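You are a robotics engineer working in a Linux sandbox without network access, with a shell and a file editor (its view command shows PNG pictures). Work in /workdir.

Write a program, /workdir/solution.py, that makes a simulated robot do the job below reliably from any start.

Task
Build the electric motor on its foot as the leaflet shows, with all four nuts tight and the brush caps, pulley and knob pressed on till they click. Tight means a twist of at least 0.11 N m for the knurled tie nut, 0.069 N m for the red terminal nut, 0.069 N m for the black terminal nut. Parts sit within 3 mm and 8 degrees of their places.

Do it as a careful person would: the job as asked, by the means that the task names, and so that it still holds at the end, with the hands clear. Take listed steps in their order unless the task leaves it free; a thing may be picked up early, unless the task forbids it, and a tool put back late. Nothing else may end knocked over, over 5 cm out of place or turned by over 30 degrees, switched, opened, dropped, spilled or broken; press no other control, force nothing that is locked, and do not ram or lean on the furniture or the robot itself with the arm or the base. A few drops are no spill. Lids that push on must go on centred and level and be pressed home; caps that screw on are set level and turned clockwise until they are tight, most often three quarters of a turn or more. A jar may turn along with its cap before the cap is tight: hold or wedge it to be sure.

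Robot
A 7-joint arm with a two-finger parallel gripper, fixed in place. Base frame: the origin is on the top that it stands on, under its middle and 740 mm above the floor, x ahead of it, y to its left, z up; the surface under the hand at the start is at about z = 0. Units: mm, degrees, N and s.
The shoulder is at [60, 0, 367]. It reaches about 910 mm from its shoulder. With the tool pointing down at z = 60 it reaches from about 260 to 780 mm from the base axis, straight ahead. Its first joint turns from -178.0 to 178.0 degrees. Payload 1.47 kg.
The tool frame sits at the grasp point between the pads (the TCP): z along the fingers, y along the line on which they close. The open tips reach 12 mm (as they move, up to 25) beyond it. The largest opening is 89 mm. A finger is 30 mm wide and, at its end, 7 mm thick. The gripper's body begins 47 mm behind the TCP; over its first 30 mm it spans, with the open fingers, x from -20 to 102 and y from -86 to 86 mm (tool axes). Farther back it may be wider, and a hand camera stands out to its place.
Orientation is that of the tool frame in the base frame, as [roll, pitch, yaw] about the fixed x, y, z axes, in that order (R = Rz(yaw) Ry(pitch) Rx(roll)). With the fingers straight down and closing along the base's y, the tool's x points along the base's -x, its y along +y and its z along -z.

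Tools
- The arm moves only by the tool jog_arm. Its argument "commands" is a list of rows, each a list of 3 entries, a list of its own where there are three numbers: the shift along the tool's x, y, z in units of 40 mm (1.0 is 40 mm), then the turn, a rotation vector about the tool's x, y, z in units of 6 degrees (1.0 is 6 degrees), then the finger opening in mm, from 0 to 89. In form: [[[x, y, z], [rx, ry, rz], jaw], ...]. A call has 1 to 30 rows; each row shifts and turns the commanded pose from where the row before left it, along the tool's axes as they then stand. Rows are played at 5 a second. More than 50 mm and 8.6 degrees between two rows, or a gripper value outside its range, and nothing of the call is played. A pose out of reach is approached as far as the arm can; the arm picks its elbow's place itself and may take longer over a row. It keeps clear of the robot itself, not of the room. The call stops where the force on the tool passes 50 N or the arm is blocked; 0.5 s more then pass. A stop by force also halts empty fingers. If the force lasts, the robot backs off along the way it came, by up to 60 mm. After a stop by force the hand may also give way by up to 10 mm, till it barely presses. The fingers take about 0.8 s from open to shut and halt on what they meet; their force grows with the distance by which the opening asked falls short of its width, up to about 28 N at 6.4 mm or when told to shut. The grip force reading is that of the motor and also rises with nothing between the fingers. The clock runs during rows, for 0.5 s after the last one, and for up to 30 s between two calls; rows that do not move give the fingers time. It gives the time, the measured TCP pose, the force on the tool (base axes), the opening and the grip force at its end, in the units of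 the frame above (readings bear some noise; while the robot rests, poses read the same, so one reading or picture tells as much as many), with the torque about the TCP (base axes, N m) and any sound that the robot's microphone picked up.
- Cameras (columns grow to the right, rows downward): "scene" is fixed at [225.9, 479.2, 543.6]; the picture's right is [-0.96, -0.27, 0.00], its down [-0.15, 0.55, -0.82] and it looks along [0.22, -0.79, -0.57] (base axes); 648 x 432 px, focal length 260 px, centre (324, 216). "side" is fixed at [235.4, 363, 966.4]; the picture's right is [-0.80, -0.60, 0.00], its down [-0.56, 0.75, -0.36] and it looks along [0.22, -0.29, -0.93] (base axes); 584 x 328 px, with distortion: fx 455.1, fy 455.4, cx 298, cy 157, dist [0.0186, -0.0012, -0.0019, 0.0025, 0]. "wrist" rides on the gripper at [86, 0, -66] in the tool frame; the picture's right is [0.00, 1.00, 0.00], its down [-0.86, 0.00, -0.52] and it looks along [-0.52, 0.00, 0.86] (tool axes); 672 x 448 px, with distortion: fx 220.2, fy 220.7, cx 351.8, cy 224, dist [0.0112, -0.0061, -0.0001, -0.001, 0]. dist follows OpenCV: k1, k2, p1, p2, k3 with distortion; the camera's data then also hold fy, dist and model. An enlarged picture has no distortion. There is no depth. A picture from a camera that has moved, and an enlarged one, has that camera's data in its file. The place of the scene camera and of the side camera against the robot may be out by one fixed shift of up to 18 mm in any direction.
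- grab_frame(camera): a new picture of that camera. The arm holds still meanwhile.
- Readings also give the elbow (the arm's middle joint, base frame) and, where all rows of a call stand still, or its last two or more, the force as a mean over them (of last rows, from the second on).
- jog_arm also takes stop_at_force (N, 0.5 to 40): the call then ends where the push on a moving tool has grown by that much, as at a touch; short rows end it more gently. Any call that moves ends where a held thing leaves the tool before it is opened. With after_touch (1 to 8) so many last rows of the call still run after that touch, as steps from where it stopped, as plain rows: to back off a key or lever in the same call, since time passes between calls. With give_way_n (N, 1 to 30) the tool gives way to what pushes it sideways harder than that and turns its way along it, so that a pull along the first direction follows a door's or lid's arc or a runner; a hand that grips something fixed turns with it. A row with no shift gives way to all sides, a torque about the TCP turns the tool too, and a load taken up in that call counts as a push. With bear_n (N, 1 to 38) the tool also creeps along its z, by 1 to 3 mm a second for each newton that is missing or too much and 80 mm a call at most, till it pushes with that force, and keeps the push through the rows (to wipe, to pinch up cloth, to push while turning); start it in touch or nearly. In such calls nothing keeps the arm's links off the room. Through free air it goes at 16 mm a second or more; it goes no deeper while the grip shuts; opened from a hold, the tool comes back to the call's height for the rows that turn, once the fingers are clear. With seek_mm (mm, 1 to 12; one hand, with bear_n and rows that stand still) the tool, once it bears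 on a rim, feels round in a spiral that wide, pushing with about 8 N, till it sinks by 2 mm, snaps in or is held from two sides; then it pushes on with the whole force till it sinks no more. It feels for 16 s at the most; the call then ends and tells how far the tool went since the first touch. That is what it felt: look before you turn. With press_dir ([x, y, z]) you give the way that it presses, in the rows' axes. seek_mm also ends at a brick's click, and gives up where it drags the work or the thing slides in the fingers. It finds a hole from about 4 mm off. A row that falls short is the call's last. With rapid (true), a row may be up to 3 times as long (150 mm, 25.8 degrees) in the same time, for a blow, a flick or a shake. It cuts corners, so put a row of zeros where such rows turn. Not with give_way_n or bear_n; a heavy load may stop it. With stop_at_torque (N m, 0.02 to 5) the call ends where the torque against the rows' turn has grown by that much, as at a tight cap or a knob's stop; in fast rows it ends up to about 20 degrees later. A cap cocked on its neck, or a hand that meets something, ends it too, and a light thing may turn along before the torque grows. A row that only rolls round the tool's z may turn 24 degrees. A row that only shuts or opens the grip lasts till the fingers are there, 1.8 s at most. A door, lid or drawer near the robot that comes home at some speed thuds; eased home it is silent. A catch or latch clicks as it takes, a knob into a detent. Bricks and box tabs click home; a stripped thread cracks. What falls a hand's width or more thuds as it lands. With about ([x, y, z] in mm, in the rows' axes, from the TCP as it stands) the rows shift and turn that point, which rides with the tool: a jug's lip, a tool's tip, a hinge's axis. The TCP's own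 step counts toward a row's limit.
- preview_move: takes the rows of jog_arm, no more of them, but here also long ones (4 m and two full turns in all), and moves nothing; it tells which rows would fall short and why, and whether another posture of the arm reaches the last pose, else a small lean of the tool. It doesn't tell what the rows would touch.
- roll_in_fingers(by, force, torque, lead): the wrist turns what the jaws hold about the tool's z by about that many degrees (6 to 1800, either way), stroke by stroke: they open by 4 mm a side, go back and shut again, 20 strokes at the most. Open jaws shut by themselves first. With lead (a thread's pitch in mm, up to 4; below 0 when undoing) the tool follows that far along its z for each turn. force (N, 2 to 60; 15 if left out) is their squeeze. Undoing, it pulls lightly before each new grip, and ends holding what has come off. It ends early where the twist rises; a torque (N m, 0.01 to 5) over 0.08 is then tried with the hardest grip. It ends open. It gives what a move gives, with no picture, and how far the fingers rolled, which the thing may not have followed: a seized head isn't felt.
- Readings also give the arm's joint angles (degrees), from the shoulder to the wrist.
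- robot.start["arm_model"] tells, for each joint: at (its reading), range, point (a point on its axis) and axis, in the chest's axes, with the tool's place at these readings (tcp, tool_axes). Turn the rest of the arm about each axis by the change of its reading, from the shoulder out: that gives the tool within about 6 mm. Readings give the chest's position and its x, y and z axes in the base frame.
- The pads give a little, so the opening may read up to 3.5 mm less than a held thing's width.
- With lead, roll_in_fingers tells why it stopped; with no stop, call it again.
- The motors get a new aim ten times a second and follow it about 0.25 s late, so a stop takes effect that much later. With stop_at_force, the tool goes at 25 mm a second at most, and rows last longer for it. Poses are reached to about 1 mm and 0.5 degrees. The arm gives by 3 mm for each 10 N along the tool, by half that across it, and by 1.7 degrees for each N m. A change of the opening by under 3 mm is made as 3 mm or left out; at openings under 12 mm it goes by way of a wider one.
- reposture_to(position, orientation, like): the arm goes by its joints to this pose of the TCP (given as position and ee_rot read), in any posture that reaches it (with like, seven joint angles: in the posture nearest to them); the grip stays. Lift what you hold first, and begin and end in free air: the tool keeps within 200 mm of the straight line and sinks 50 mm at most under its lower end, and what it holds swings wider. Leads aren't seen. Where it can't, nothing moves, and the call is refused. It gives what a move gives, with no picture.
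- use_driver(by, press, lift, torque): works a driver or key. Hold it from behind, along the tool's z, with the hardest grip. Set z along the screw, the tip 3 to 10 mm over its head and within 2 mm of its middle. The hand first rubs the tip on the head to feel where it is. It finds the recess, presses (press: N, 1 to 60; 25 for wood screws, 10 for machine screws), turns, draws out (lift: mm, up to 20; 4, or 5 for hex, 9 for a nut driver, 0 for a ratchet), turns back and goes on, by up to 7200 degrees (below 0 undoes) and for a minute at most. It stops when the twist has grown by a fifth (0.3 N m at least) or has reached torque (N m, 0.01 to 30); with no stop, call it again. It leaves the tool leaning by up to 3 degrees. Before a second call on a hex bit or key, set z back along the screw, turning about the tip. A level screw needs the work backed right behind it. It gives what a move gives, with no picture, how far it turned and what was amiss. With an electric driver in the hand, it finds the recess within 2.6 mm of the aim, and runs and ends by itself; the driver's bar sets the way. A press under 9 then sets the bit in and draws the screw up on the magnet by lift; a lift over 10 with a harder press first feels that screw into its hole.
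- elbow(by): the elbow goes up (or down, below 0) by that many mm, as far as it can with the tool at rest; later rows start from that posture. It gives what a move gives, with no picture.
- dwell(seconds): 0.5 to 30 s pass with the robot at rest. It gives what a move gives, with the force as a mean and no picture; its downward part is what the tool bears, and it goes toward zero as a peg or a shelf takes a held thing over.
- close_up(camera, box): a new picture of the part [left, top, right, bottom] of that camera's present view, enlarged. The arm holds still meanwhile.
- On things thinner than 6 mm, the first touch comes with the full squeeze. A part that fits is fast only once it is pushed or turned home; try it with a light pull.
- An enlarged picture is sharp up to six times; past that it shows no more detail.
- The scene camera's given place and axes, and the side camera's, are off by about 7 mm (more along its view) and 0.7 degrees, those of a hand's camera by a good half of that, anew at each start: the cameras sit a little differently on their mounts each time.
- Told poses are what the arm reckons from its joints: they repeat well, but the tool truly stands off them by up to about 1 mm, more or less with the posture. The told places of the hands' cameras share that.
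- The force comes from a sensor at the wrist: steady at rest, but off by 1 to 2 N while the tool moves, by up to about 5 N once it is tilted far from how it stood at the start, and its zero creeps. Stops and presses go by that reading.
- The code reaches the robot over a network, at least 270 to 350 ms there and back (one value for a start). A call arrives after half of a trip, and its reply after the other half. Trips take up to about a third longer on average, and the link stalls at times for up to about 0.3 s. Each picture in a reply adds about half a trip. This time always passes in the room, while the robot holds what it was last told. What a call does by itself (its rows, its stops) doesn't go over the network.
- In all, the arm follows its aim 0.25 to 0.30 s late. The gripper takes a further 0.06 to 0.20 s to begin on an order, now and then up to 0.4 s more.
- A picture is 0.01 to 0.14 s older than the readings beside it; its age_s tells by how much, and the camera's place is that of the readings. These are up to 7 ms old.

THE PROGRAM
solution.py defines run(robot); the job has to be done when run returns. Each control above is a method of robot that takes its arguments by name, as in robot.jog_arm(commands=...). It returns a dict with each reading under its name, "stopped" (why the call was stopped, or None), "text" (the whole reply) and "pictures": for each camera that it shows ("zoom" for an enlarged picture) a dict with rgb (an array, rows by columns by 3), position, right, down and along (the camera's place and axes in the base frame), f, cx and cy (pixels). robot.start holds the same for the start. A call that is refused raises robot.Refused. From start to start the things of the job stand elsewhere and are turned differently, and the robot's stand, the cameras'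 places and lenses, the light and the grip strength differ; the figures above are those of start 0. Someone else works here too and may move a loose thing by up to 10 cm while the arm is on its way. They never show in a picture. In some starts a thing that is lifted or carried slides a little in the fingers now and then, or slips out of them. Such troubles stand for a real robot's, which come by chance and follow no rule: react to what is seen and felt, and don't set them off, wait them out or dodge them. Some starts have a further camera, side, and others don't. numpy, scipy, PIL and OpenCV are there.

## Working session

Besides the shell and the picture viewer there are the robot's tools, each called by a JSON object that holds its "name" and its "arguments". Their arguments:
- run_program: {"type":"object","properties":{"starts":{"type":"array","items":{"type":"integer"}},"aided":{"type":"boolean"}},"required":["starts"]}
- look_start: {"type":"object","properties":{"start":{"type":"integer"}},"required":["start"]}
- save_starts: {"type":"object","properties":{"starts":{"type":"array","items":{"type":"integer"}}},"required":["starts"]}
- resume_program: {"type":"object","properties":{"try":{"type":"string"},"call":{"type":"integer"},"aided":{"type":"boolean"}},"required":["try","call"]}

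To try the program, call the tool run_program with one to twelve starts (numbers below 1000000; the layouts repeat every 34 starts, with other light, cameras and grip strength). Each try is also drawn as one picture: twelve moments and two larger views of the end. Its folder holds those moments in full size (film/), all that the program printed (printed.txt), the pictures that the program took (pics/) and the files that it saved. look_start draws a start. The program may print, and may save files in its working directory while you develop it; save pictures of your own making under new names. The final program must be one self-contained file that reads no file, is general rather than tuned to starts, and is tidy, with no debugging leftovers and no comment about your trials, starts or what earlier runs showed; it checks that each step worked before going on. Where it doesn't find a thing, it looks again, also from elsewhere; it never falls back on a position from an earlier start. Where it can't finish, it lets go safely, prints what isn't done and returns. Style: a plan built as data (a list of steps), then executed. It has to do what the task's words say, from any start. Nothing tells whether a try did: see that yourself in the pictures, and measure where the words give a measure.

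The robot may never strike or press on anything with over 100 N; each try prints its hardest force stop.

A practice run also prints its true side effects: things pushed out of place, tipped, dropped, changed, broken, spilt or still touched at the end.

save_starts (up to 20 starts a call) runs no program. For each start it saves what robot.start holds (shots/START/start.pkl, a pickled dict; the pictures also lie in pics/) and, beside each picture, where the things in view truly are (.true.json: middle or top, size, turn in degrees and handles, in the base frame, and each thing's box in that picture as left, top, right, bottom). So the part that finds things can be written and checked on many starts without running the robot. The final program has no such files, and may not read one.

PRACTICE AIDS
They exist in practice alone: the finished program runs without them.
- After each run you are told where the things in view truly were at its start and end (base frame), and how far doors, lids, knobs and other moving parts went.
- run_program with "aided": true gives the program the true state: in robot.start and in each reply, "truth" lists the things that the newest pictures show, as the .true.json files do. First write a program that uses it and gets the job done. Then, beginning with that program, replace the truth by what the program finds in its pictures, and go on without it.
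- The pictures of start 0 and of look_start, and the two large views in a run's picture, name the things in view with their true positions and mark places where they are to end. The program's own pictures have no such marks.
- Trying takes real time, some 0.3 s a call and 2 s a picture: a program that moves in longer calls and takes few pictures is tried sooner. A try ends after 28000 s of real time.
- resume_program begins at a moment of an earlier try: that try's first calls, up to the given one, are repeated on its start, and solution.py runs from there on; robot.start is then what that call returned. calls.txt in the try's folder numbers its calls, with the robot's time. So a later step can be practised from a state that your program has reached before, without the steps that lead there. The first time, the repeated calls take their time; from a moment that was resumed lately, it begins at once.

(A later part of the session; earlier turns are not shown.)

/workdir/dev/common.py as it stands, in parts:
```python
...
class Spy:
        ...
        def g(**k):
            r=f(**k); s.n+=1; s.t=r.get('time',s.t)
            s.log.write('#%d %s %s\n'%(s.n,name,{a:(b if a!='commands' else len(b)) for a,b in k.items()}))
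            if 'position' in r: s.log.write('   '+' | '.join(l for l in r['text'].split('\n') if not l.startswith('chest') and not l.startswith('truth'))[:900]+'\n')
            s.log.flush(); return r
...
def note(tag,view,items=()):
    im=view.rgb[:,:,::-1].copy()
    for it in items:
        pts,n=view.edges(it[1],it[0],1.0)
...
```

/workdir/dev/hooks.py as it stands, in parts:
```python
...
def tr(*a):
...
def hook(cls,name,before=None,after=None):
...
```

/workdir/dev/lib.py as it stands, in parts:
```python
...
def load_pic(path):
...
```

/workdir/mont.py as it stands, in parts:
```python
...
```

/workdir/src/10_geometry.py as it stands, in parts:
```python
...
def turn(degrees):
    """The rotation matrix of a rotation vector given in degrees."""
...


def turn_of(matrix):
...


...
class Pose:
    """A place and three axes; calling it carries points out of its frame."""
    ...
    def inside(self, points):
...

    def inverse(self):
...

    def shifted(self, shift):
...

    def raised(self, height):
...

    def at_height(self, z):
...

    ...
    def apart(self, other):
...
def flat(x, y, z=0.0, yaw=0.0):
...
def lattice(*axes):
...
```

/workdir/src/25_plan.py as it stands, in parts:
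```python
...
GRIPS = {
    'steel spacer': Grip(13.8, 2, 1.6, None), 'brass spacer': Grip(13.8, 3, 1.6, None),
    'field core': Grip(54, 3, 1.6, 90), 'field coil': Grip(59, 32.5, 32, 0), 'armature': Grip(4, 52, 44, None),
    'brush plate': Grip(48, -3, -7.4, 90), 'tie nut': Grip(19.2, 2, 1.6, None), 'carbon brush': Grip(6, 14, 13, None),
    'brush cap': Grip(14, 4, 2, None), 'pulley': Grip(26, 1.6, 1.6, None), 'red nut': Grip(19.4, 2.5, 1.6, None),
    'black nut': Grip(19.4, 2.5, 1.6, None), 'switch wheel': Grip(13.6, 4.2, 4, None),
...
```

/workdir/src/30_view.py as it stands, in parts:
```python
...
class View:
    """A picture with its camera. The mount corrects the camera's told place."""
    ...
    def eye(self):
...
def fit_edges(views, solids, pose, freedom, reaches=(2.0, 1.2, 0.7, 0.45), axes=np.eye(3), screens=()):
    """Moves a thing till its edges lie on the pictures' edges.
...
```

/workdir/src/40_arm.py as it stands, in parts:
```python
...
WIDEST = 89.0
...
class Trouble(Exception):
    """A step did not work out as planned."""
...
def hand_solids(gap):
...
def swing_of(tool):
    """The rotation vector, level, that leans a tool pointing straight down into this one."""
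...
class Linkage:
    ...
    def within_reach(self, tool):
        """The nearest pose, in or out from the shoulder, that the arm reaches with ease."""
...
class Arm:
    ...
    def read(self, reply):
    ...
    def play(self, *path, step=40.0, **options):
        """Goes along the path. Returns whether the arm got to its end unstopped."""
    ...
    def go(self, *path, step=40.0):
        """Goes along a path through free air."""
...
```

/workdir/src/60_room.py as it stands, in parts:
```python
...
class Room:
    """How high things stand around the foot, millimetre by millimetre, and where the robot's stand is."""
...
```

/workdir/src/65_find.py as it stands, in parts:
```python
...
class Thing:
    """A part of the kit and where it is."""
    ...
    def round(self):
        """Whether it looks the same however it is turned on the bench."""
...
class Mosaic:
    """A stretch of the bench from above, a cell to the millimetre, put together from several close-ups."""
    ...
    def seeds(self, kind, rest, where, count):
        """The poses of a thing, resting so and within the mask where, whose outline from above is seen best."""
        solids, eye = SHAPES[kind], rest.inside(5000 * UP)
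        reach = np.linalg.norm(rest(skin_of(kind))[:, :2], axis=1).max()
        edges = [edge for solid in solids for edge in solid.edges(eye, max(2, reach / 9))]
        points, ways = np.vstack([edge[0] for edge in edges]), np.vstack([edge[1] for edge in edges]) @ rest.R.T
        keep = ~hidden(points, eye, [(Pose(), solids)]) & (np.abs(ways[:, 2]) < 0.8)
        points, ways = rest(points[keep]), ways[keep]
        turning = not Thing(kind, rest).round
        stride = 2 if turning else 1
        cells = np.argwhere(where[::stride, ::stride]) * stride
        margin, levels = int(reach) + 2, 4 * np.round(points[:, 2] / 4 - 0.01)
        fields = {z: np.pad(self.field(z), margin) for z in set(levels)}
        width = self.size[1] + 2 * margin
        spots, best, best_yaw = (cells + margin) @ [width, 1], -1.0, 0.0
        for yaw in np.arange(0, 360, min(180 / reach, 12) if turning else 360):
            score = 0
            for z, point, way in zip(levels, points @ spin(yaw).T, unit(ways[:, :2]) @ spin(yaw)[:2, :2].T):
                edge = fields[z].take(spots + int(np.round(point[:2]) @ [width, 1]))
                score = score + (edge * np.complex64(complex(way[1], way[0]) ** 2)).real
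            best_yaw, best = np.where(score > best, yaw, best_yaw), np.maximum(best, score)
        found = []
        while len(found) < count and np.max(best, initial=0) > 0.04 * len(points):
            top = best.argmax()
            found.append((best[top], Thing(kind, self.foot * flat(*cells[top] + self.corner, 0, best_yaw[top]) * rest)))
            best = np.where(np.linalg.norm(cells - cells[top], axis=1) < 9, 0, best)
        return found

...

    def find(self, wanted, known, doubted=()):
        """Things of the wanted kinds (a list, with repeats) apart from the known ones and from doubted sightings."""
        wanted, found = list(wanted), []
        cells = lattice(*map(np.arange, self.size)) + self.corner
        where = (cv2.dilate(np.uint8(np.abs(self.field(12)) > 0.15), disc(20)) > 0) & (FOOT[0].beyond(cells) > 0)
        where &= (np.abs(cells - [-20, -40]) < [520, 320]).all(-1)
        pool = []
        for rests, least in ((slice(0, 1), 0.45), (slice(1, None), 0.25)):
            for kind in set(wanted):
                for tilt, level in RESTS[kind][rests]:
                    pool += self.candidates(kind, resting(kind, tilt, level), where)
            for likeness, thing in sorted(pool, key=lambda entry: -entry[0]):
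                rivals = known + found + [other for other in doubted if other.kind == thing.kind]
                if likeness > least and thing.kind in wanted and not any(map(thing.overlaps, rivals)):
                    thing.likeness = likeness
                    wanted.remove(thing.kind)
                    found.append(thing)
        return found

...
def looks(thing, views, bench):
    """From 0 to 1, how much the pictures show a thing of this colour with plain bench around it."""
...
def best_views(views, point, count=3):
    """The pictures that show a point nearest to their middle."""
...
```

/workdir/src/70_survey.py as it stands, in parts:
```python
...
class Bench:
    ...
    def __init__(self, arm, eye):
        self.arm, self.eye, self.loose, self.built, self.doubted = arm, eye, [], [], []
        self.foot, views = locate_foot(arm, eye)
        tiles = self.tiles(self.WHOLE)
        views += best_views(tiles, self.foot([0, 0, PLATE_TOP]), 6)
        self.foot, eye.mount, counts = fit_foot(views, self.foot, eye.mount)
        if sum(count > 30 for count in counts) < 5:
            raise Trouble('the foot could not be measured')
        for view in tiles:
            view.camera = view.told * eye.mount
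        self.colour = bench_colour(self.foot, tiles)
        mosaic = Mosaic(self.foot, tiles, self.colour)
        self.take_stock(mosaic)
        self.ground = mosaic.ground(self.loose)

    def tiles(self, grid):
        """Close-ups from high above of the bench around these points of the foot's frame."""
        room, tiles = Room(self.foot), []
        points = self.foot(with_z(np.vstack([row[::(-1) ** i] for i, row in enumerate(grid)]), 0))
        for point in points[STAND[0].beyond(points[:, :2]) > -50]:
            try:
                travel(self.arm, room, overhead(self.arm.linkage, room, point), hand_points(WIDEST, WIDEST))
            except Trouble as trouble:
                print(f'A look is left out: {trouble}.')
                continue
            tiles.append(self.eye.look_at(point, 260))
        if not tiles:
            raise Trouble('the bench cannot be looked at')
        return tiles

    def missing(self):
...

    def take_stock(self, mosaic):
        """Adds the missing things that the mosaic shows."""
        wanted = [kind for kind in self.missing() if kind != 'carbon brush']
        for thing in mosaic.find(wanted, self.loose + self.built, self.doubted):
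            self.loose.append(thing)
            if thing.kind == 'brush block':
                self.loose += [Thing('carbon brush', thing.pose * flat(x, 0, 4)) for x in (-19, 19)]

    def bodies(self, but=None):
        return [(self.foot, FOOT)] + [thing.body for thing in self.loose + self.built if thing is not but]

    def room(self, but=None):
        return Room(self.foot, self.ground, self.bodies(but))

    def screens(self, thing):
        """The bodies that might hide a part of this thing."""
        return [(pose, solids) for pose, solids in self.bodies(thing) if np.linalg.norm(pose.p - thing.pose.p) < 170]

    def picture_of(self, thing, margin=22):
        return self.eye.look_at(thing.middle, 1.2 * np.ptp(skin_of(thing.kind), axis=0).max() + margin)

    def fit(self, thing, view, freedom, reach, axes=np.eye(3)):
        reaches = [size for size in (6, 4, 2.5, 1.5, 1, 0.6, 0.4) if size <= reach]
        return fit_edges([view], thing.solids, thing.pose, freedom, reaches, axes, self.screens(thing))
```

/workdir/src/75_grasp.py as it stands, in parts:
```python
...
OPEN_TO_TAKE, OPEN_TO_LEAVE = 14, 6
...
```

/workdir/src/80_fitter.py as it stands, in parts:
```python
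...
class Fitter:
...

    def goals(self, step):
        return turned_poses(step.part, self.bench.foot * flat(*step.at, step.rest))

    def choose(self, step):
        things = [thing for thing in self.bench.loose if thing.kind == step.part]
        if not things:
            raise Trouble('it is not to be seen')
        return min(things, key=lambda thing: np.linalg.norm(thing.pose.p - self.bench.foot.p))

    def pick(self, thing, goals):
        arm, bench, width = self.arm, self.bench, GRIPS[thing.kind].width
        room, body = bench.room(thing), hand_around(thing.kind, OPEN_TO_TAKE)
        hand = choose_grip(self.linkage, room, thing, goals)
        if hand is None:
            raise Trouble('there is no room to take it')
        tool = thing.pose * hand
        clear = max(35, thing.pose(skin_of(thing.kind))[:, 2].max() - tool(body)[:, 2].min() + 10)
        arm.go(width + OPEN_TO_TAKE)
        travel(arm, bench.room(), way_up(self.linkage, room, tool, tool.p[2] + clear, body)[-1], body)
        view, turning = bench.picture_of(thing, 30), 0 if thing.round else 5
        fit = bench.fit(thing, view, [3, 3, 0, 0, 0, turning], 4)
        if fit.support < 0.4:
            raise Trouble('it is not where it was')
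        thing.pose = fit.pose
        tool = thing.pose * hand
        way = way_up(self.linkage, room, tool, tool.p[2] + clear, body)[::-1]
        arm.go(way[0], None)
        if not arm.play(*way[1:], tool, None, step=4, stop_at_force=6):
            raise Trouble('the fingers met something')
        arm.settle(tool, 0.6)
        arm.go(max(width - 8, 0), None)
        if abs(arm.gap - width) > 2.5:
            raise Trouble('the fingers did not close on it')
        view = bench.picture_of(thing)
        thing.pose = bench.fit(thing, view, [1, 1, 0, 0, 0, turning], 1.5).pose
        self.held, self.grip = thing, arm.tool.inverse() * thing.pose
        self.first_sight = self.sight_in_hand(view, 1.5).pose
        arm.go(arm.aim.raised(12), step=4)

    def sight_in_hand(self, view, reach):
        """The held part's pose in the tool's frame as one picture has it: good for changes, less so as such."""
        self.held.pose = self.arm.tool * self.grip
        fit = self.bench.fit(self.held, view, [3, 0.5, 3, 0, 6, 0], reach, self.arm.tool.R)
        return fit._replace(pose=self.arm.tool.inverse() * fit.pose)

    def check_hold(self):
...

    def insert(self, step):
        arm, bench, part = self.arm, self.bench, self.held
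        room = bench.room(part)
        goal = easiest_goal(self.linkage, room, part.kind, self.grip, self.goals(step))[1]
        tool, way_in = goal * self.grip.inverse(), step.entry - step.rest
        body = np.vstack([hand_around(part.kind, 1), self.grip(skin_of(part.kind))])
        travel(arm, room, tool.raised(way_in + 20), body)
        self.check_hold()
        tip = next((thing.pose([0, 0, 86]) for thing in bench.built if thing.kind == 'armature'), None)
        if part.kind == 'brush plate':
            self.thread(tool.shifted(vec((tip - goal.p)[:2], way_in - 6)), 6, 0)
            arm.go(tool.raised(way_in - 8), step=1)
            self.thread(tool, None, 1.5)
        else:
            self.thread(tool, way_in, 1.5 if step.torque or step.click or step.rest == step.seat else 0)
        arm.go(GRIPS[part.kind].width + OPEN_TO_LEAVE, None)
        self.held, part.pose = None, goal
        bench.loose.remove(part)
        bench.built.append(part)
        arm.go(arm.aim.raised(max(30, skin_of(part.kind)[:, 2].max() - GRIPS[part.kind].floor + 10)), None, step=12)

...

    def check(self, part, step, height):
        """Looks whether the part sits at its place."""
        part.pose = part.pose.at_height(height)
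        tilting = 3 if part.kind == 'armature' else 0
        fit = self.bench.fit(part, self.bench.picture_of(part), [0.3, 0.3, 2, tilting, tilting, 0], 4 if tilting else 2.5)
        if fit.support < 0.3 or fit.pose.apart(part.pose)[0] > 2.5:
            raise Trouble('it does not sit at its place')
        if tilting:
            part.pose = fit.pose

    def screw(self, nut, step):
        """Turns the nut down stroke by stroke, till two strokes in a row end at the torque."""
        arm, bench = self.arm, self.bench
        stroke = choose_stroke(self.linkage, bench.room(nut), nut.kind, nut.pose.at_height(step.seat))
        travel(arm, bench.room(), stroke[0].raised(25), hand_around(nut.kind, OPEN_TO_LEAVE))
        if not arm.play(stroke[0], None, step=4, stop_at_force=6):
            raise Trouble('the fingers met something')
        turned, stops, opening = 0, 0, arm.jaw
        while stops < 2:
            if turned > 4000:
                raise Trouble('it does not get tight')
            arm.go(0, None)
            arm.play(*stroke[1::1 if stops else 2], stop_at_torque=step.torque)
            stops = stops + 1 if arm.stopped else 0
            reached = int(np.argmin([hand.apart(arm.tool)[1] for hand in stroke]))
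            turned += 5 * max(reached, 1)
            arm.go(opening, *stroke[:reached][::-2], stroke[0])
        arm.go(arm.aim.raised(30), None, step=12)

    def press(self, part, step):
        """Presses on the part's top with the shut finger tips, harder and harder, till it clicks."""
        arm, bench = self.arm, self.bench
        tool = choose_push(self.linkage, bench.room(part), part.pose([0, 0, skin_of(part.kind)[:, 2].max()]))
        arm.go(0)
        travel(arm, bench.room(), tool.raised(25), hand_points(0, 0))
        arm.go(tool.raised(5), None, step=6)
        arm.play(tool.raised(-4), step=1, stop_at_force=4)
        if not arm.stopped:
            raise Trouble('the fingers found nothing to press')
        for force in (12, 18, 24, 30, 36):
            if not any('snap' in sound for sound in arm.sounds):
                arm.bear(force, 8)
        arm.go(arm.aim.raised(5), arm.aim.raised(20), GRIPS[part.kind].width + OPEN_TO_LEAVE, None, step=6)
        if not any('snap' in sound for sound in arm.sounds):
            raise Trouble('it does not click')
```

```bash
cd /workdir; cat src/75_grasp.py dev/hooks.py dev/common.py dev.sh build.sh
```

```text
# ---------------------------------------------------------------- choosing grips

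CRAMP = {12: 0, 6: 1, 3: 4, 1.5: 12, 0: 40}
OPEN_TO_TAKE, OPEN_TO_LEAVE = 14, 6


def hand_on(kind, heading, lean=0, aside=0):
    """The tool's pose in a part's frame. A leaning hand holds the part near the lower corner of its pads."""
    grip, side = GRIPS[kind], 1 if lean >= 0 else -1
    sine, cosine = np.sin(np.radians(abs(lean))), np.cos(np.radians(lean))
    corner_height = max(grip.floor, grip.tips - 16 * sine)
    corner_past = np.clip((grip.tips + 2.5 - corner_height) * cosine / max(sine, 1e-6), 4.5, max(16 * cosine, 4.5))
    axes = pointing_down(heading) @ turn([0, lean, 0])
    corner = (aside - side * corner_past) * spin(heading)[:, 0] + corner_height * UP
    return Pose(corner - axes @ [-side * 16, 0, tip_reach(grip.width)], axes)


def hand_around(kind, opening):
    width = GRIPS[kind].width
    return hand_points(round(width + opening), round(width))


def awkwardness(linkage, room, tool, body):
    """How cramped, twisted or stretched the arm is at a pose; infinite where it can't be."""
    twist, slack = abs(linkage.twist_of(tool)), min(linkage.slack(tool) + linkage.slack(tool.raised(25)))
    if twist > TWIST_LIMIT or slack < 4 or tool.lean < 115:
        return np.inf
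    return CRAMP.get(room.around(tool(body)), np.inf) + max(twist - 100, 0) / 10 + twist / 200 + max(20 - slack, 0) / 3


def turned_poses(kind, pose):
    """The poses in which a part looks as it does in this one."""
    yaws = range(0, 360, 10) if GRIPS[kind].closing is None else (0,) if kind == 'field core' else (0, 180)
    return [pose * flat(0, 0, 0, yaw) for yaw in yaws]


def easiest_goal(linkage, room, kind, grip, goals):
    """Of the part's goal poses, the one that suits a hand which holds it at grip (its pose in the tool's frame)."""
    body, hand = hand_around(kind, OPEN_TO_LEAVE), grip.inverse()
    costs = [awkwardness(linkage, room, goal * hand, body) for goal in goals]
    return min(costs), goals[int(np.argmin(costs))]


def choose_grip(linkage, room, thing, goals):
    """The tool's pose in the thing's frame that serves best to take it and to set it at one of the goals."""
    kind, closing = thing.kind, GRIPS[thing.kind].closing
    body, best, best_hand = hand_around(kind, OPEN_TO_TAKE), np.inf, None
    styles = [(0, 0), (0, 8), (0, -8)] + [(sign * lean, 0) for lean in (10, 20, 28, 36, 45, 54) for sign in (1, -1)]
    for lean, aside in styles:
        penalty, goal_cost = 0.5 * abs(lean) + 0.25 * abs(aside), None
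        for heading in range(0, 360, 10) if closing is None else (closing - 90, closing + 90):
            if penalty >= best:
                break
            hand = hand_on(kind, heading, lean, aside)
            tool = thing.pose * hand
            cost = penalty + awkwardness(linkage, room, tool, body)
            if cost >= best:
                continue
            if goal_cost is None or closing is not None:
                goal_cost = easiest_goal(linkage, room, kind, hand.inverse(), goals)[0]
            if cost + goal_cost < best and linkage.posture(tool) is not None:
                if room.along(way_up(linkage, room, tool, tool.p[2] + 120, body), body) >= 0:
                    best, best_hand = cost + goal_cost, hand
    return best_hand


def choose_stroke(linkage, room, kind, pose):
    """The poses of the longest clockwise stroke that the hand has room for around a nut."""
    body, best, outward = hand_around(kind, OPEN_TO_LEAVE), (0, None), linkage.bearing_of(pose.p)
    for aside in (0, 8, -8):
        hands = [Pose(pose.p) * hand_on(kind, outward + twist, 0, aside) for twist in range(135, -136, -5)]
        margins = np.array([room.around(hand(body)) for hand in hands])
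        for margin, worth in ((3, 1.0), (1.5, 0.6)):
            for span, in ndimage.find_objects(ndimage.label(margins >= margin)[0]):
                first = int(np.clip(len(hands) // 2 - 18, span.start, max(span.start, span.stop - 37)))
                stroke = hands[first:min(span.stop, first + 37)]
                merit = min(len(stroke), 20) * worth * (0.6 if aside else 1) + 0.01 * len(stroke)
                if merit > best[0] and len(stroke) > 4:
                    best = merit, stroke
    if best[1] is None:
        raise Trouble('there is no room to turn it')
    return best[1]


def choose_push(linkage, room, top):
    """The pose in which the shut finger tips rest on this point."""
    tools = [Pose(top + spin(heading) @ [aside, 0, tip_reach(0)], pointing_down(heading))
             for aside in (0, 8, -8) for heading in range(0, 360, 10)]
    costs = [awkwardness(linkage, room, tool, hand_points(0, 0)) + np.linalg.norm((tool.p - top)[:2]) / 4 for tool in tools]
    if np.isinf(min(costs)):
        raise Trouble('there is no room to press it')
    return tools[int(np.argmin(costs))]
# dev hooks: log to trace.txt, overlays to o/, states for resuming
import traceback
_T=open('trace.txt','w'); _S={}
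def tr(*a):
    print('#%d t%d'%(_S['spy'].n,_S['spy'].t),*[np.round(x,2) if isinstance(x,(float,np.floating,np.ndarray)) else x for x in a],file=_T); _T.flush()
def hook(cls,name,before=None,after=None):
    f=getattr(cls,name) if cls else globals()[name]
    def g(*a,**k):
        if before: before(*a,**k)
        r=f(*a,**k)
        if after: after(r,*a,**k)
        return r
    if cls: setattr(cls,name,g)
    else: globals()[name]=g
def _fit(r,b,thing,view,freedom,reach,axes=np.eye(3)):
    who=sys._getframe(2).f_code.co_name
    note('%s_%s'%(thing.kind,who),view,[(r.pose,thing.solids)])
    tr('  fit',who,'o%03d'%note.n,'sup',r.support,'n',r.seen,'d',(r.pose.p-thing.pose.p)@axes,turn_of(r.pose.R@thing.pose.R.T)@axes,'paint',float(paint_match(Thing(thing.kind,r.pose),[view],b.colour,b.screens(thing))))
import sys
hook(Bench,'fit',after=_fit)
def _grip(r,linkage,room,thing,goals):
    if r is not None:
        t=thing.pose*r; tr('  grip',thing.kind,'at',room.foot.inside(thing.pose.p).round(),'lean',round(180-r.lean),'world',round(180-t.lean),'twist',round(linkage.twist_of(t)),'margin',room.around(t(hand_around(thing.kind,OPEN_TO_TAKE))),'goal',float(easiest_goal(linkage,room,thing.kind,r.inverse(),goals)[0]),'off',r.p.round(1))
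    else: tr('  grip none',thing.kind,room.foot.inside(thing.pose.p).round())
hook(None,'choose_grip',after=_grip)
hook(None,'choose_stroke',after=lambda r,*a:tr('  stroke',5*(len(r)-1)))
def _play(r,arm,*path,**o):
    f=_S.get('fitter')
    if arm.stopped or 'bear_n' in o or not r or o.get('stop_at_force')==4:
        tr('   play',{k:v for k,v in o.items() if k not in('press_dir','step')},'part',f.bench.foot.inside((arm.tool*f.grip).p) if f and f.held else f.bench.foot.inside(arm.tool.p) if f else '','F',arm.force,'gap',arm.gap,str(arm.stopped)[:28],arm.sounds[-1:] or '')
hook(Arm,'play',after=_play)
def _step(f,step):
    _S['fitter']=f; i=PLAN.index(step); tr('STEP',i,step.part,'sounds',f.arm.sounds or '')
    with open(f'state_{i}.pkl','wb') as o: _P(o).dump(dict(f=f,n=_S['spy'].n,i=i))
class _P(pickle.Pickler):
    def persistent_id(s,o):
        if o is _S['spy']: return 'robot'
        if isinstance(o,type) and o.__module__==Pose.__module__: return 'cls:'+o.__name__
    def reducer_override(s,o):
        if isinstance(o,View): o.tones={}
        return NotImplemented
hook(Fitter,'carry_out',before=_step)
def _trouble(s,*a): Exception.__init__(s,*a); tr('TROUBLE',*a,'in',sys._getframe(1).f_code.co_name,sys._getframe(2).f_code.co_name)
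Trouble.__init__=_trouble
def _stock(r,b,m):
    tr('stock missing',b.missing(),'low',[(t.kind,round(float(t.likeness),2),round(t.pose.lean)) for t in b.loose if getattr(t,'likeness',1)<.45 or t.pose.lean>5])
    _S['stock']=_S.get('stock',0)+1
    for v in m.views: v.tones={}
    with open('stock_%d.pkl'%_S['stock'],'wb') as o: _P(o).dump(dict(foot=b.foot,colour=b.colour,mount=b.eye.mount,views=[(v.told.p,v.centre,v.screens) for v in m.views],loose=b.loose,built=b.built))
hook(Bench,'take_stock',after=_stock)
_run=run
def run(robot):
    _S['spy']=spy=Spy(robot)
    if RESUME:
        d=load_state(RESUME,spy); f=d['f']; arm=f.arm; _S['fitter']=f
        if 'EXTRA' in globals(): return EXTRA(f)
        for step in PLAN[d['i']:]: f.carry_out(step)
        return
    _run(spy)
RESUME=None
import pickle, os, time, json, glob
np.set_printoptions(precision=2,suppress=True,linewidth=200)
class Spy:
    """logs calls; counts them"""
    Refused=None
    def __init__(s,robot,n=0): s.r=robot; s.start=robot.start; s.Refused=robot.Refused; s.n=n; s.t=0; s.log=open('calls_full.txt','w')
    def __getattr__(s,name):
        f=getattr(s.r,name)
        def g(**k):
            r=f(**k); s.n+=1; s.t=r.get('time',s.t)
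            s.log.write('#%d %s %s\n'%(s.n,name,{a:(b if a!='commands' else len(b)) for a,b in k.items()}))
            if 'position' in r: s.log.write('   '+' | '.join(l for l in r['text'].split('\n') if not l.startswith('chest') and not l.startswith('truth'))[:900]+'\n')
            s.log.flush(); return r
        return g
def save_state(name,spy,**objs):
    class P(pickle.Pickler):
        def persistent_id(s,o):
            if o is spy: return 'robot'
            if isinstance(o,type) and o.__module__==Pose.__module__: return 'cls:'+o.__name__
    with open(f'state_{name}.pkl','wb') as f: P(f).dump(dict(objs,n=spy.n))
    print('STATE',name,'call',spy.n)
def load_state(path,spy):
    class U(pickle.Unpickler):
        def persistent_load(s,p): return spy if p=='robot' else globals()[p[4:]]
    d=U(open(path,'rb')).load(); spy.n=d['n']; return d
def note(tag,view,items=()):
    im=view.rgb[:,:,::-1].copy()
    for it in items:
        pts,n=view.edges(it[1],it[0],1.0)
        for u in view.project(it[0](pts)): cv2.circle(im,tuple(np.round(u*8).astype(int)),7,it[2] if len(it)>2 else (0,255,0),-1,cv2.LINE_AA,3)
    note.n=getattr(note,'n',0)+1; os.makedirs('o',exist_ok=True); cv2.imwrite('o/%03d_%s.jpg'%(note.n,tag.replace(' ','_')),im)
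#!/bin/bash
# dev build: full program + hooks (+ extra files)
cd /workdir && ./build.sh src/90_main.py dev/common.py dev/hooks.py "$@"
#!/bin/bash
# usage: build.sh [extra files appended instead of src/9*]
cd /workdir
if [ $# -eq 0 ]; then files="src/[0-9]*.py"; else files="src/[0-8]*.py $*"; fi
python3 - $files <<'P'
import sys
open('/workdir/solution.py','w').write('\n\n'.join(open(f).read().strip('\n')+'\n' for f in sys.argv[1:]))
P
python3 -m py_compile solution.py && wc -l solution.py
```

```bash
cd /workdir; python3 mont.py v/m.png 3 0.8 runs/025_start37/o/013* runs/025_start37/o/014* runs/025_start38/o/003* runs/025_start38/o/004* runs/025_start43/o/033* runs/025_start43/o/034*; ls runs/025_start37; tail -12 runs/025_start37/calls_full.txt | cut -c1-420
```

```text
calls.txt
calls_full.txt
film
film.png
o
pics
printed.txt
solution.py
state_0.pkl
state_1.pkl
state_2.pkl
stock_1.pkl
trace.txt
#142 jog_arm {'commands': 2}
   time: 254.3 | position: [89.4, 605.0, 24.7] | ee_rot: [179.9, 0.1, 3.5] | contact_force: [-0.7, -2.6, 2.4] | mean force: [-0.11, -0.88, 0.75] | ft_torque: [0.1, 0.2, 0.06] | finger_gap: 54.0 | gripper_force: 27.9 | joint angles: [87.5, 52.9, -0.3, 90.9, 0.6, 36.3, 83.3] | elbow: [72.0, 265.2, 502.0] | joints allow a turn about the tool's z of: [110.0, -290.0]
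#143 close_up {'camera': 'wrist', 'box': [161.03, 154.17, 563.03, 422.16]}
#144 jog_arm {'commands': 3}
   time: 256.4 | position: [90.0, 605.0, 37.3] | ee_rot: [180.0, 0.0, 3.5] | contact_force: [-0.1, -0.7, -5.2] | ft_torque: [0.12, -0.01, 0.0] | finger_gap: 54.0 | gripper_force: 27.6 | joint angles: [87.5, 51.1, -0.4, 91.8, 0.6, 37.1, 83.3] | elbow: [72.1, 261.1, 510.1] | joints allow a turn about the tool's z of: [110.0, -290.0]
#145 jog_arm {'commands': 4}
   time: 258.2 | position: [89.7, 604.8, 119.2] | ee_rot: [180.0, 0.0, 3.5] | contact_force: [-0.4, -0.5, -5.7] | ft_torque: [0.11, -0.07, 0.01] | finger_gap: 54.0 | gripper_force: 28.3 | joint angles: [87.5, 41.1, -0.3, 93.8, 0.4, 45.1, 83.5] | elbow: [70.9, 232.1, 553.2] | joints allow a turn about the tool's z of: [100.0, -290.0]
#146 reposture_to {'position': [297.4918301395624, 400.220804553958, 119.69999999999997], 'orientation': [179.9, 0.1000000000000065, 89.93748857976763], 'like': [59.438078785900935, 20.246074543772888, -0.07698479116298887, 129.6096682094811, -0.21417609715293134, 30.179400247323407, -30.39657779203643]}
   time: 261.6 | position: [297.5, 399.9, 119.4] | ee_rot: [179.7, 0.2, 89.7] | contact_force: [-0.1, -0.5, -5.6] | ft_torque: [0.06, 0.02, 0.0] | finger_gap: 54.0 | gripper_force: 28.1 | joint angles: [57.3, 20.2, 2.0, 129.7, -2.0, 30.1, -28.8] | elbow: [140.0, 128.1, 624.1]
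#147 jog_arm {'commands': 2}
   time: 262.9 | position: [297.3, 400.9, 119.4] | ee_rot: [-179.7, 0.0, 90.2] | contact_force: [0.1, -0.3, -5.6] | ft_torque: [0.05, 0.04, 0.0] | finger_gap: 54.0 | gripper_force: 28.0 | joint angles: [56.6, 20.4, 2.6, 129.4, -1.2, 30.3, -30.0] | elbow: [140.8, 128.2, 623.0] | joints allow a turn about the tool's z of: [240.0, -190.0]
#148 close_up {'camera': 'wrist', 'box': [161.17, 155.12, 562.28, 422.53]}
```

View /workdir/v/m.png

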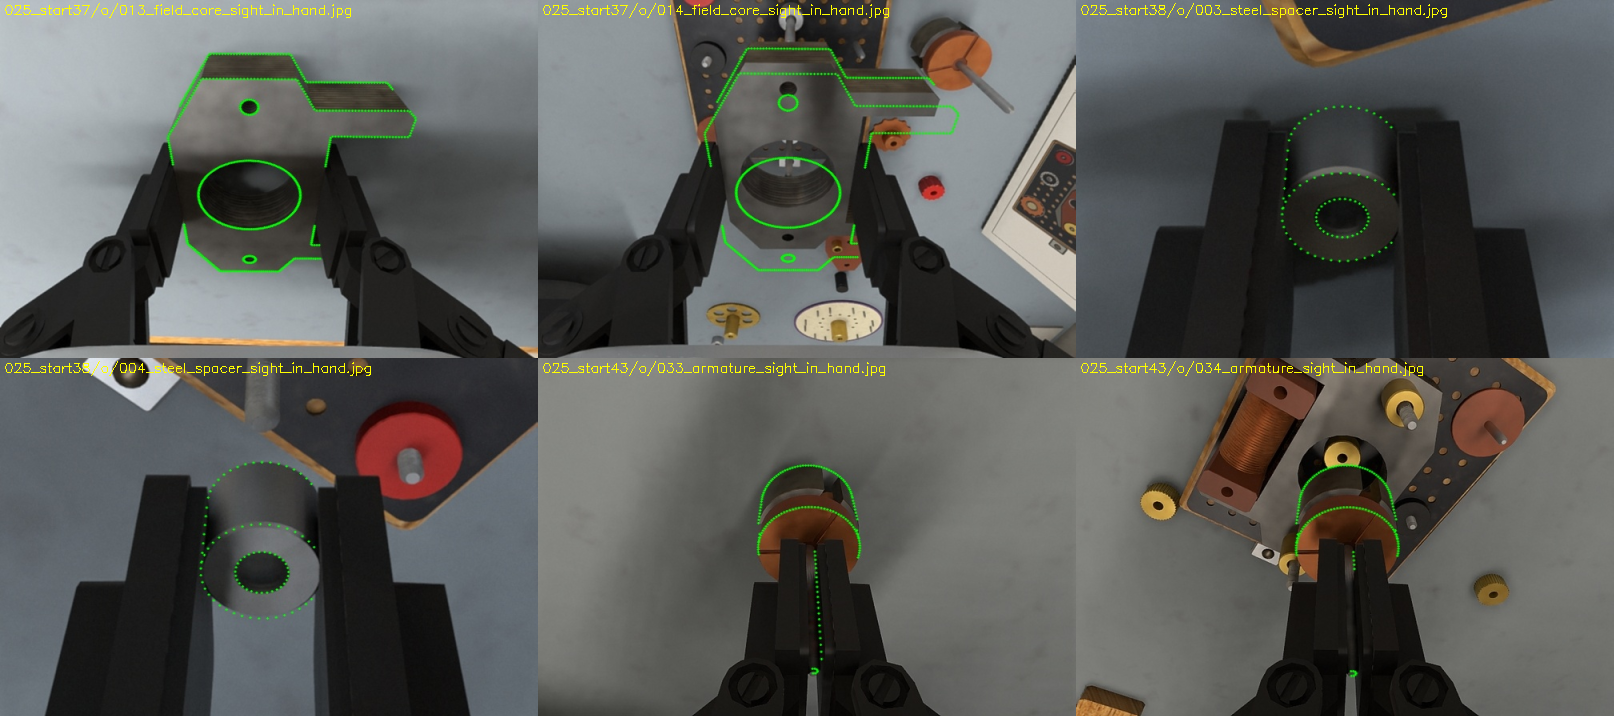

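```bash
cd /workdir; cat dev/lib.py; ls runs/025_start37/pics | tail -5; cat runs/025_start37/pics/$(ls runs/025_start37/pics | tail -2 | head -1) | head -c 900; cat runs/025_start37/printed.txt; head -c 600 runs/025_start37/calls.txt
```

```text
import glob, pickle, sys, os
sys.path.insert(0,'/workdir')
for _f in sorted(glob.glob('/workdir/src/[0-8]*.py')): exec(compile(open(_f).read(),_f,'exec'))
from mont import mont
def overlay(view, items, up=1, color=(0,255,0), crop=None):
    im=cv2.resize(view.rgb,None,fx=up,fy=up,interpolation=cv2.INTER_CUBIC)[:,:,::-1].copy()
    for it in items:
        pose,solids=it[:2]
        pts,n=view.edges(solids,pose,1.0 if up*view.scale(pose.p)>4 else 2.0)
        for u in (view.project(pose(pts))+.5)*up-.5: cv2.circle(im,tuple(np.round(u*8).astype(int)),5,it[2] if len(it)>2 else color,-1,cv2.LINE_AA,3)
    if crop is not None:
        u=((view.project(crop[0])+.5)*up).astype(int); h=crop[1]; im=cv2.copyMakeBorder(im,h,h,h,h,0)[max(0,u[1]):max(0,u[1])+2*h,max(0,u[0]):max(0,u[0])+2*h]
    return im
def ortho(view,pose,half,res,step=5):
    gx=np.arange(-half[0],half[0]+1e-6,res); gy=np.arange(half[1],-half[1]-1e-6,-res); X,Y=np.meshgrid(gx,gy)
    im=view.sample(view.project(pose(np.stack([X,Y,0*X],-1))))[:,:,::-1].copy()
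    if step:
      for x in np.arange(-(half[0]//step)*step,half[0],step):
        u=int(round((x+half[0])/res)); im[::4,u]=(0,255,255) if x else (0,0,255); cv2.putText(im,'%d'%x,(u+1,10),0,.35,(255,255,0),1)
      for y in np.arange(-(half[1]//step)*step,half[1],step):
        v=min(int(round((half[1]-y)/res)),im.shape[0]-1); im[v,::4]=(0,255,255) if y else (0,0,255); cv2.putText(im,'%d'%y,(1,v-1),0,.35,(255,255,0),1)
    return im
def shape_fit(views, make, x0, reaches=(1.5,1,.6,.4,.3), sig=None, step=.6):
    """make(x)->(pose,solids). numeric fit of any parameters by distance to re-sampled edges"""
    x=np.array(x0,float); x0=x.copy()
    for reach in reaches:
        pose,solids=make(x); obs=[]
        for v in views:
            pts,n=v.edges(solids,pose,step)
            if not len(pts): continue
            px=v.project(pose(pts)); sc=v.scale(pose.p); off,st=v.find_edges(px,n,max(1.5,reach*sc)); 
            J=[]
            for i in range(len(x)):
                y=x.copy(); y[i]+=.002; p2,s2=make(y); eye=p2.inside(v.eye)
                q=np.vstack([e[0] for s in s2 for e in s.edges(eye,step)])
                from scipy.spatial import cKDTree
                d,k=cKDTree(q).query(pts); j=((v.project(p2(q[k]))-px)*n).sum(1)/.002; j[d>.02]=0; J.append(j)
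            obs.append((np.stack(J,1)/sc,off/sc,st))
        J=np.vstack([o[0] for o in obs]); r=np.hstack([o[1] for o in obs]); st=np.hstack([o[2] for o in obs]); m=np.zeros(len(x)); t=np.clip(st/.1,0,1)**2
        for _ in range(10):
            w=t/(1+((r-J@m)/(reach/3))**2)**1.5; m=np.linalg.solve(J.T@(J*w[:,None])+.05*np.eye(len(x)),J.T@(w*r))
        x+=m
    return x, np.median(np.abs(r-J@m))
np.set_printoptions(precision=2,suppress=True,linewidth=160)
import json
def load_pic(path):
    d=json.load(open(path[:-4]+'.json')); d=d.get('camera',d) if isinstance(d.get('camera'),dict) else d
    d['rgb']=cv2.imread(path)[:,:,::-1].copy(); return d
def load_run(run):
    L=pickle.load(open(f'/workdir/runs/{run}/log.pkl','rb')); files=sorted(glob.glob(f'/workdir/runs/{run}/pics/*.png')); pics=[load_pic(f) for f in files]
    mount=Pose(*L['mount']); foot=Pose(*L['foot'])
    for e in L['log']:
        k=[i for i,p in enumerate(pics) if np.allclose(p['position'],e['pos'],atol=.2) and np.allclose([p['cx']-.5,p['cy']-.5],e['c'],atol=.3)]
        e['file']=files[k[0]]; e['tool']=Pose(*e['tool']); e['view']=View(pics[k[0]],mount,[(e['tool'],hand_solids(e['gap']))])
    return L['log'],foot,mount
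def truth_of(n):
    th={}
    for f in glob.glob(f'/workdir/shots/{n%34}/pics/*.true.json'):
        for t in json.load(open(f))['things']: th[(t['name'],tuple(t['centre']))]=t
    return list(th.values())
class FakeRobot:
    def __init__(s,n): s.start=pickle.load(open(f'/workdir/shots/{n}/start.pkl','rb'))
169_zoom.png
174_zoom.json
174_zoom.png
179_zoom.json
179_zoom.png
{"position": [297.5, 487.2, 186.6], "right": [1.0, 0.0019, -0.0053], "down": [0.0043, -0.8566, 0.516], "along": [-0.0035, -0.5161, -0.8566], "f": 369.4, "cx": 317.8, "cy": 115.2, "age_s": 0.052}Stopped: it slid in the fingers. Not done: field core, brass spacer, brass spacer, field coil, armature, brush plate, tie nut, tie nut, carbon brush, carbon brush, brush cap, brush cap, pulley, black nut, red nut, switch wheel, switch knob.
1 5.3 s close_up
2 6.8 s jog_arm
3 8.8 s reposture_to
4 9.2 s close_up
5 11.2 s reposture_to
6 11.6 s close_up
7 13.6 s reposture_to
8 14.0 s close_up
9 17.1 s reposture_to
10 17.5 s close_up
11 19.4 s reposture_to
12 19.8 s close_up
13 22.4 s reposture_to
14 22.7 s close_up
15 26.7 s jog_arm
16 29.7 s reposture_to
17 31.1 s jog_arm
18 31.4 s close_up
19 32.8 s jog_arm
20 34.9 s reposture_to
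21 37.1 s jog_arm
22 37.4 s close_up
23 38.7 s jog_arm
24 40.1 s reposture_to
25 41.5 s jog_arm
26 41.9 s close_up
27 43.2 s jog_arm
28 44.4 s reposture_to
29 45.8 s jog_arm
30 46.2 s close_up
31 47.5 s jo
```

```bash
cd /workdir; cat >> dev/lib.py <<'E'
def load_state(path):
    class U(pickle.Unpickler):
        def persistent_load(s,p): return None if p=='robot' else globals()[p[4:]]
        def find_class(s,m,n):
            return globals()[n] if n in ('Fit','Step','Grip') else super().find_class(m,n)
    return U(open(path,'rb')).load()
def wrist_view(f,path,gap):
    v=View(load_pic(path),f.bench.eye.mount); tool=v.told*f.bench.eye.seat.inverse(); v.screens=[(tool,hand_solids(gap))]; return v,tool
E
cat > dev/s1.py <<'E'
exec(open('/workdir/dev/lib.py').read())
f=load_state('runs/025_start37/state_2.pkl')['f']
core=[t for t in f.bench.loose if t.kind=='field core'][0]
v0,t0=wrist_view(f,'runs/025_start37/pics/174_zoom.png',54); v1,t1=wrist_view(f,'runs/025_start37/pics/179_zoom.png',54)
p0=fit_edges([v0],core.solids,core.pose,[2,2,0,0,0,3]); print(p0.support); g=t0.inverse()*p0.pose
best=[]
for dz in range(0,16,2):
  for ry in (-10,-5,0,5,10):
    p=t1*Pose([0,0,dz],turn([0,ry,0]))*g
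    r=fit_edges([v1],core.solids,p,[3,1,3,3,6,3],(2.5,1.5,1,.6,.4),t1.R); best.append((r.support,r))
for s,r in sorted(best,key=lambda b:-b[0])[:3]:
    d=t1.inverse()*r.pose*g.inverse(); print(s,d.p,turn_of(d.R))
E
python3 dev/s1.py
```

```text
0.9483365416526794
0.9208323359489441 [-0.02  0.06 10.42] [0.36 0.11 0.14]
0.9197854399681091 [-0.01  0.06 10.42] [0.36 0.11 0.13]
0.9193189740180969 [-0.02  0.06 10.42] [0.36 0.11 0.13]
```

```bash
cd /workdir; python3 - <<'E'
import re
p='src/80_fitter.py'; s=open(p).read()
a=s.index('    def __init__'); b=s.index('    def goals')
s=s[:a]+'''    TRIES = 6

    def __init__(self, arm, bench):
        self.arm, self.bench, self.linkage = arm, bench, arm.linkage
        self.held = self.grip = self.first_sight = self.origin = None

    def carry_out(self, step):
        self.arm.sounds.clear()
        part = self.persist(self.set_part, step)
        if step.torque or step.click:
            self.persist(self.screw if step.torque else self.press, step, part)

    def persist(self, action, step, *more):
        for attempt in range(1, self.TRIES + 1):
            try:
                return action(step, *more)
            except Trouble as trouble:
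                print(f'{step.part}: {trouble}.')
                self.withdraw(keep=attempt % 2 == 1)
        raise Trouble(f'the {step.part} could not be fitted')

    def withdraw(self, keep=False):
        """Takes the hand out of a failed action; what it still holds is kept or put back."""
        arm, part = self.arm, self.held
        if part and not self.holding():
            self.held = None
            self.bench.forget(part, arm.tool.p)
        if not self.held:
            arm.play(max(arm.gap + OPEN_TO_LEAVE, arm.jaw), None)
        arm.play(arm.tool.raised(20), self.linkage.within_reach(arm.tool.at_height(max(arm.tool.p[2] + 20, 170))), step=12)

    def holding(self):
        return abs(self.arm.gap - GRIPS[self.held.kind].width) < 2.5

    def set_part(self, step):
        if not self.held:
            self.pick(self.bench.locate(step.part), self.goals(step))
        part = self.held
        self.insert(step)
        self.check(part, step.rest if step.torque or step.click else step.seat)
        self.bench.built.append(part)
        return part

'''+s[b:]
a=s.index('    def choose(self'); b=s.index('    def pick')
s=s[:a]+s[b:]
s=s.replace('''        if fit.support < 0.4:
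            raise Trouble('it is not where it was')''','''        if fit.support < 0.3:
            bench.forget(thing, thing.pose.p)
            raise Trouble('it is not where it was')''')
s=s.replace('''        self.held, self.grip = thing, arm.tool.inverse() * thing.pose
        self.first_sight = self.sight_in_hand(view, 1.5).pose
''','''        self.held, self.grip, self.origin = thing, arm.tool.inverse() * thing.pose, thing.pose
        self.first_sight = self.sight_in_hand(view, self.grip, [1, 0.3, 1, 0, 2, 0])
''')
a=s.index('    def sight_in_hand'); b=s.index('    def insert')
s=s[:a]+'''    def sight_in_hand(self, view, guess, freedom):
        """The held part's pose in the tool's frame as one picture has it: good for changes, less so as such."""
        tool = self.arm.tool
        self.held.pose = tool * guess
        fit = self.bench.fit(self.held, view, freedom, 1.5, turn(-swing_of(tool)) @ tool.R)
        return fit._replace(pose=tool.inverse() * fit.pose)

    def mind_hold(self):
        """Looks whether the part has slid in the fingers, and allows for it."""
        if not self.holding():
            raise Trouble('it slipped out of the fingers')
        first, down = self.first_sight, -self.arm.tool.R[2]
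        self.held.pose = self.arm.tool * self.grip
        view = self.bench.picture_of(self.held, 30)
        fit = self.sight_in_hand(view, first.pose, [0.15, 0.15, 2, 0, 0.4, 0])
        if fit.support < 0.75 * first.support:
            fit = max([self.sight_in_hand(view, first.pose.shifted(slide * down), [0.15, 0.15, 2, 0, 0.4, 0])
                       for slide in np.arange(-6, 17, 1.5)], key=lambda fit: fit.support)
        if fit.support < 0.5 * first.support:
            raise Trouble('it has turned in the fingers')
        if fit.pose.apart(first.pose)[0] > 0.7:
            self.grip, self.first_sight = self.grip.shifted(fit.pose.p - first.pose.p), fit
        self.held.pose = self.arm.tool * self.grip

'''+s[b:]
s=s.replace('''        self.check_hold()
''','''        self.mind_hold()
        tool = goal * self.grip.inverse()
''')
s=s.replace('''        bench.built.append(part)
        arm.go(arm.aim.raised(max''','''        arm.go(arm.aim.raised(max''')
s=s.replace('def check(self, part, step, height)','def check(self, part, height)')
s=s.replace("def screw(self, nut, step)","def screw(self, step, nut)").replace("def press(self, part, step)","def press(self, step, part)")
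s=s.replace('''        arm.go(arm.aim.raised(30), None, step=12)
''','''        arm.go(arm.aim.raised(30), None, step=12)
        self.check(nut, step.seat)
''')
s+="        self.check(part, step.seat)\n"
open(p,'w').write(s)

p='src/70_survey.py'; s=open(p).read()
a=s.index('    def take_stock'); b=s.index('    def bodies')
s=s[:a]+'''    def take_stock(self, mosaic):
        """Strikes off the things that the mosaic doesn't bear out and adds the missing ones that it shows."""
        self.loose = [thing for thing in self.loose if thing.kind != 'carbon brush' and mosaic.bears_out(thing)]
        wanted = [kind for kind in self.missing() if kind != 'carbon brush']
        self.loose += mosaic.find(wanted, self.loose + self.built, self.doubted)
        holes = [block.pose * flat(x, 0, 4) for block in self.loose if block.kind == 'brush block' for x in (-19, 19)]
        self.loose += [Thing('carbon brush', hole) for hole in holes
                       if all(np.linalg.norm(hole.p - other.p) > 5 for other in self.emptied)]
        wanted = [kind for kind in self.missing() if kind == 'carbon brush']
        self.loose += mosaic.find(wanted, self.loose + self.built, self.doubted)

    def forget(self, thing, near):
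        if thing in self.loose:
            self.loose.remove(thing)
        self.last_seen = self.foot.inside(near)[:2]

    def locate(self, kind):
        """The nearest loose thing of a kind. What has gone missing is looked for nearby, then all over the bench."""
        if self.last_seen is not None and self.missing():
            near = self.last_seen + lattice([-70, 70], [-55, 55])
            self.take_stock(Mosaic(self.foot, self.tiles(near), self.colour))
        self.last_seen = None
        for shift in (0, 60):
            if kind in self.missing():
                self.take_stock(Mosaic(self.foot, self.tiles(self.WHOLE + [shift, -shift]), self.colour))
        things = [thing for thing in self.loose if thing.kind == kind]
        if not things:
            raise Trouble('it is not to be seen')
        return min(things, key=lambda thing: np.linalg.norm(thing.pose.p - self.foot.p))

'''+s[b:]
s=s.replace('''        self.arm, self.eye, self.loose, self.built, self.doubted = arm, eye, [], [], []
''','''        self.arm, self.eye, self.last_seen = arm, eye, None
        self.loose, self.built, self.doubted, self.emptied = [], [], [], []
''')
s=s.replace('''        room, tiles = Room(self.foot), []
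''','''        room, tiles = Room(self.foot), []
        self.arm.play(WIDEST)
''')
open(p,'w').write(s)

p='src/65_find.py'; s=open(p).read()
a=s.index('        found = []\n        for _, thing, views in sorted(seeds'); b=s.index('    def find(self')
s=s[:a]+'''        return [(self.rate(thing, views), thing) for _, thing, views in sorted(seeds, key=lambda seed: -seed[0])[:5]]

    def rate(self, thing, views):
        """Sets the thing where the pictures have it, and tells its likeness."""
        freedom = [2, 2, 0, 0, 0, 0 if thing.round else 4]
        fits = [fit_edges([view], thing.solids, thing.pose, freedom, (2.5, 1.5, 0.8)) for view in views]
        thing.pose = max(fits, key=lambda fit: fit.support).pose
        return np.mean([fit.support for fit in fits]) * looks(thing, views, self.bench)

    def bears_out(self, thing):
        """Whether the thing is still there, as far as these pictures can tell."""
        views = best_views(self.views, thing.middle)
        return not views or self.rate(Thing(thing.kind, thing.pose), views) > 0.2

'''+s[b:]
open(p,'w').write(s)

p='dev/hooks.py'; s=open(p).read()
s=s.replace('''    who=sys._getframe(2).f_code.co_name
''','''    who=sys._getframe(2).f_code.co_name
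    if who=='sight_in_hand':
        who=sys._getframe(3).f_code.co_name
        if who=='pick': return
        if who!='mind_hold' or _S.get('lastview') is view: return
        _S['lastview']=view
''')
s=s.replace("def _step(f,step):",'''def _mind0(f): _S['g']=f.grip
def _mind(r,f):
    if f.grip is not _S['g']: tr('  SLIDE',f.held.kind,f.grip.p-_S['g'].p,'down',-f.arm.tool.R[2],'sup',f.first_sight.support); note('slid',_S['lastview'],[(f.arm.tool*f.first_sight.pose,f.held.solids)])
hook(Fitter,'mind_hold',before=_mind0,after=_mind)
def _step(f,step):''')
s=s.replace("tr('TROUBLE',*a,'in',sys._getframe(1).f_code.co_name,sys._getframe(2).f_code.co_name)","f=_S.get('fitter'); tr('TROUBLE',*a,'in',*[sys._getframe(i).f_code.co_name for i in (1,2,3)],*([f.bench.foot.inside(f.arm.tool.p).round(),f.arm.gap,f.arm.stopped] if f else []))")
open(p,'w').write(s)
E
./dev.sh
```

```text
1680 solution.py
```

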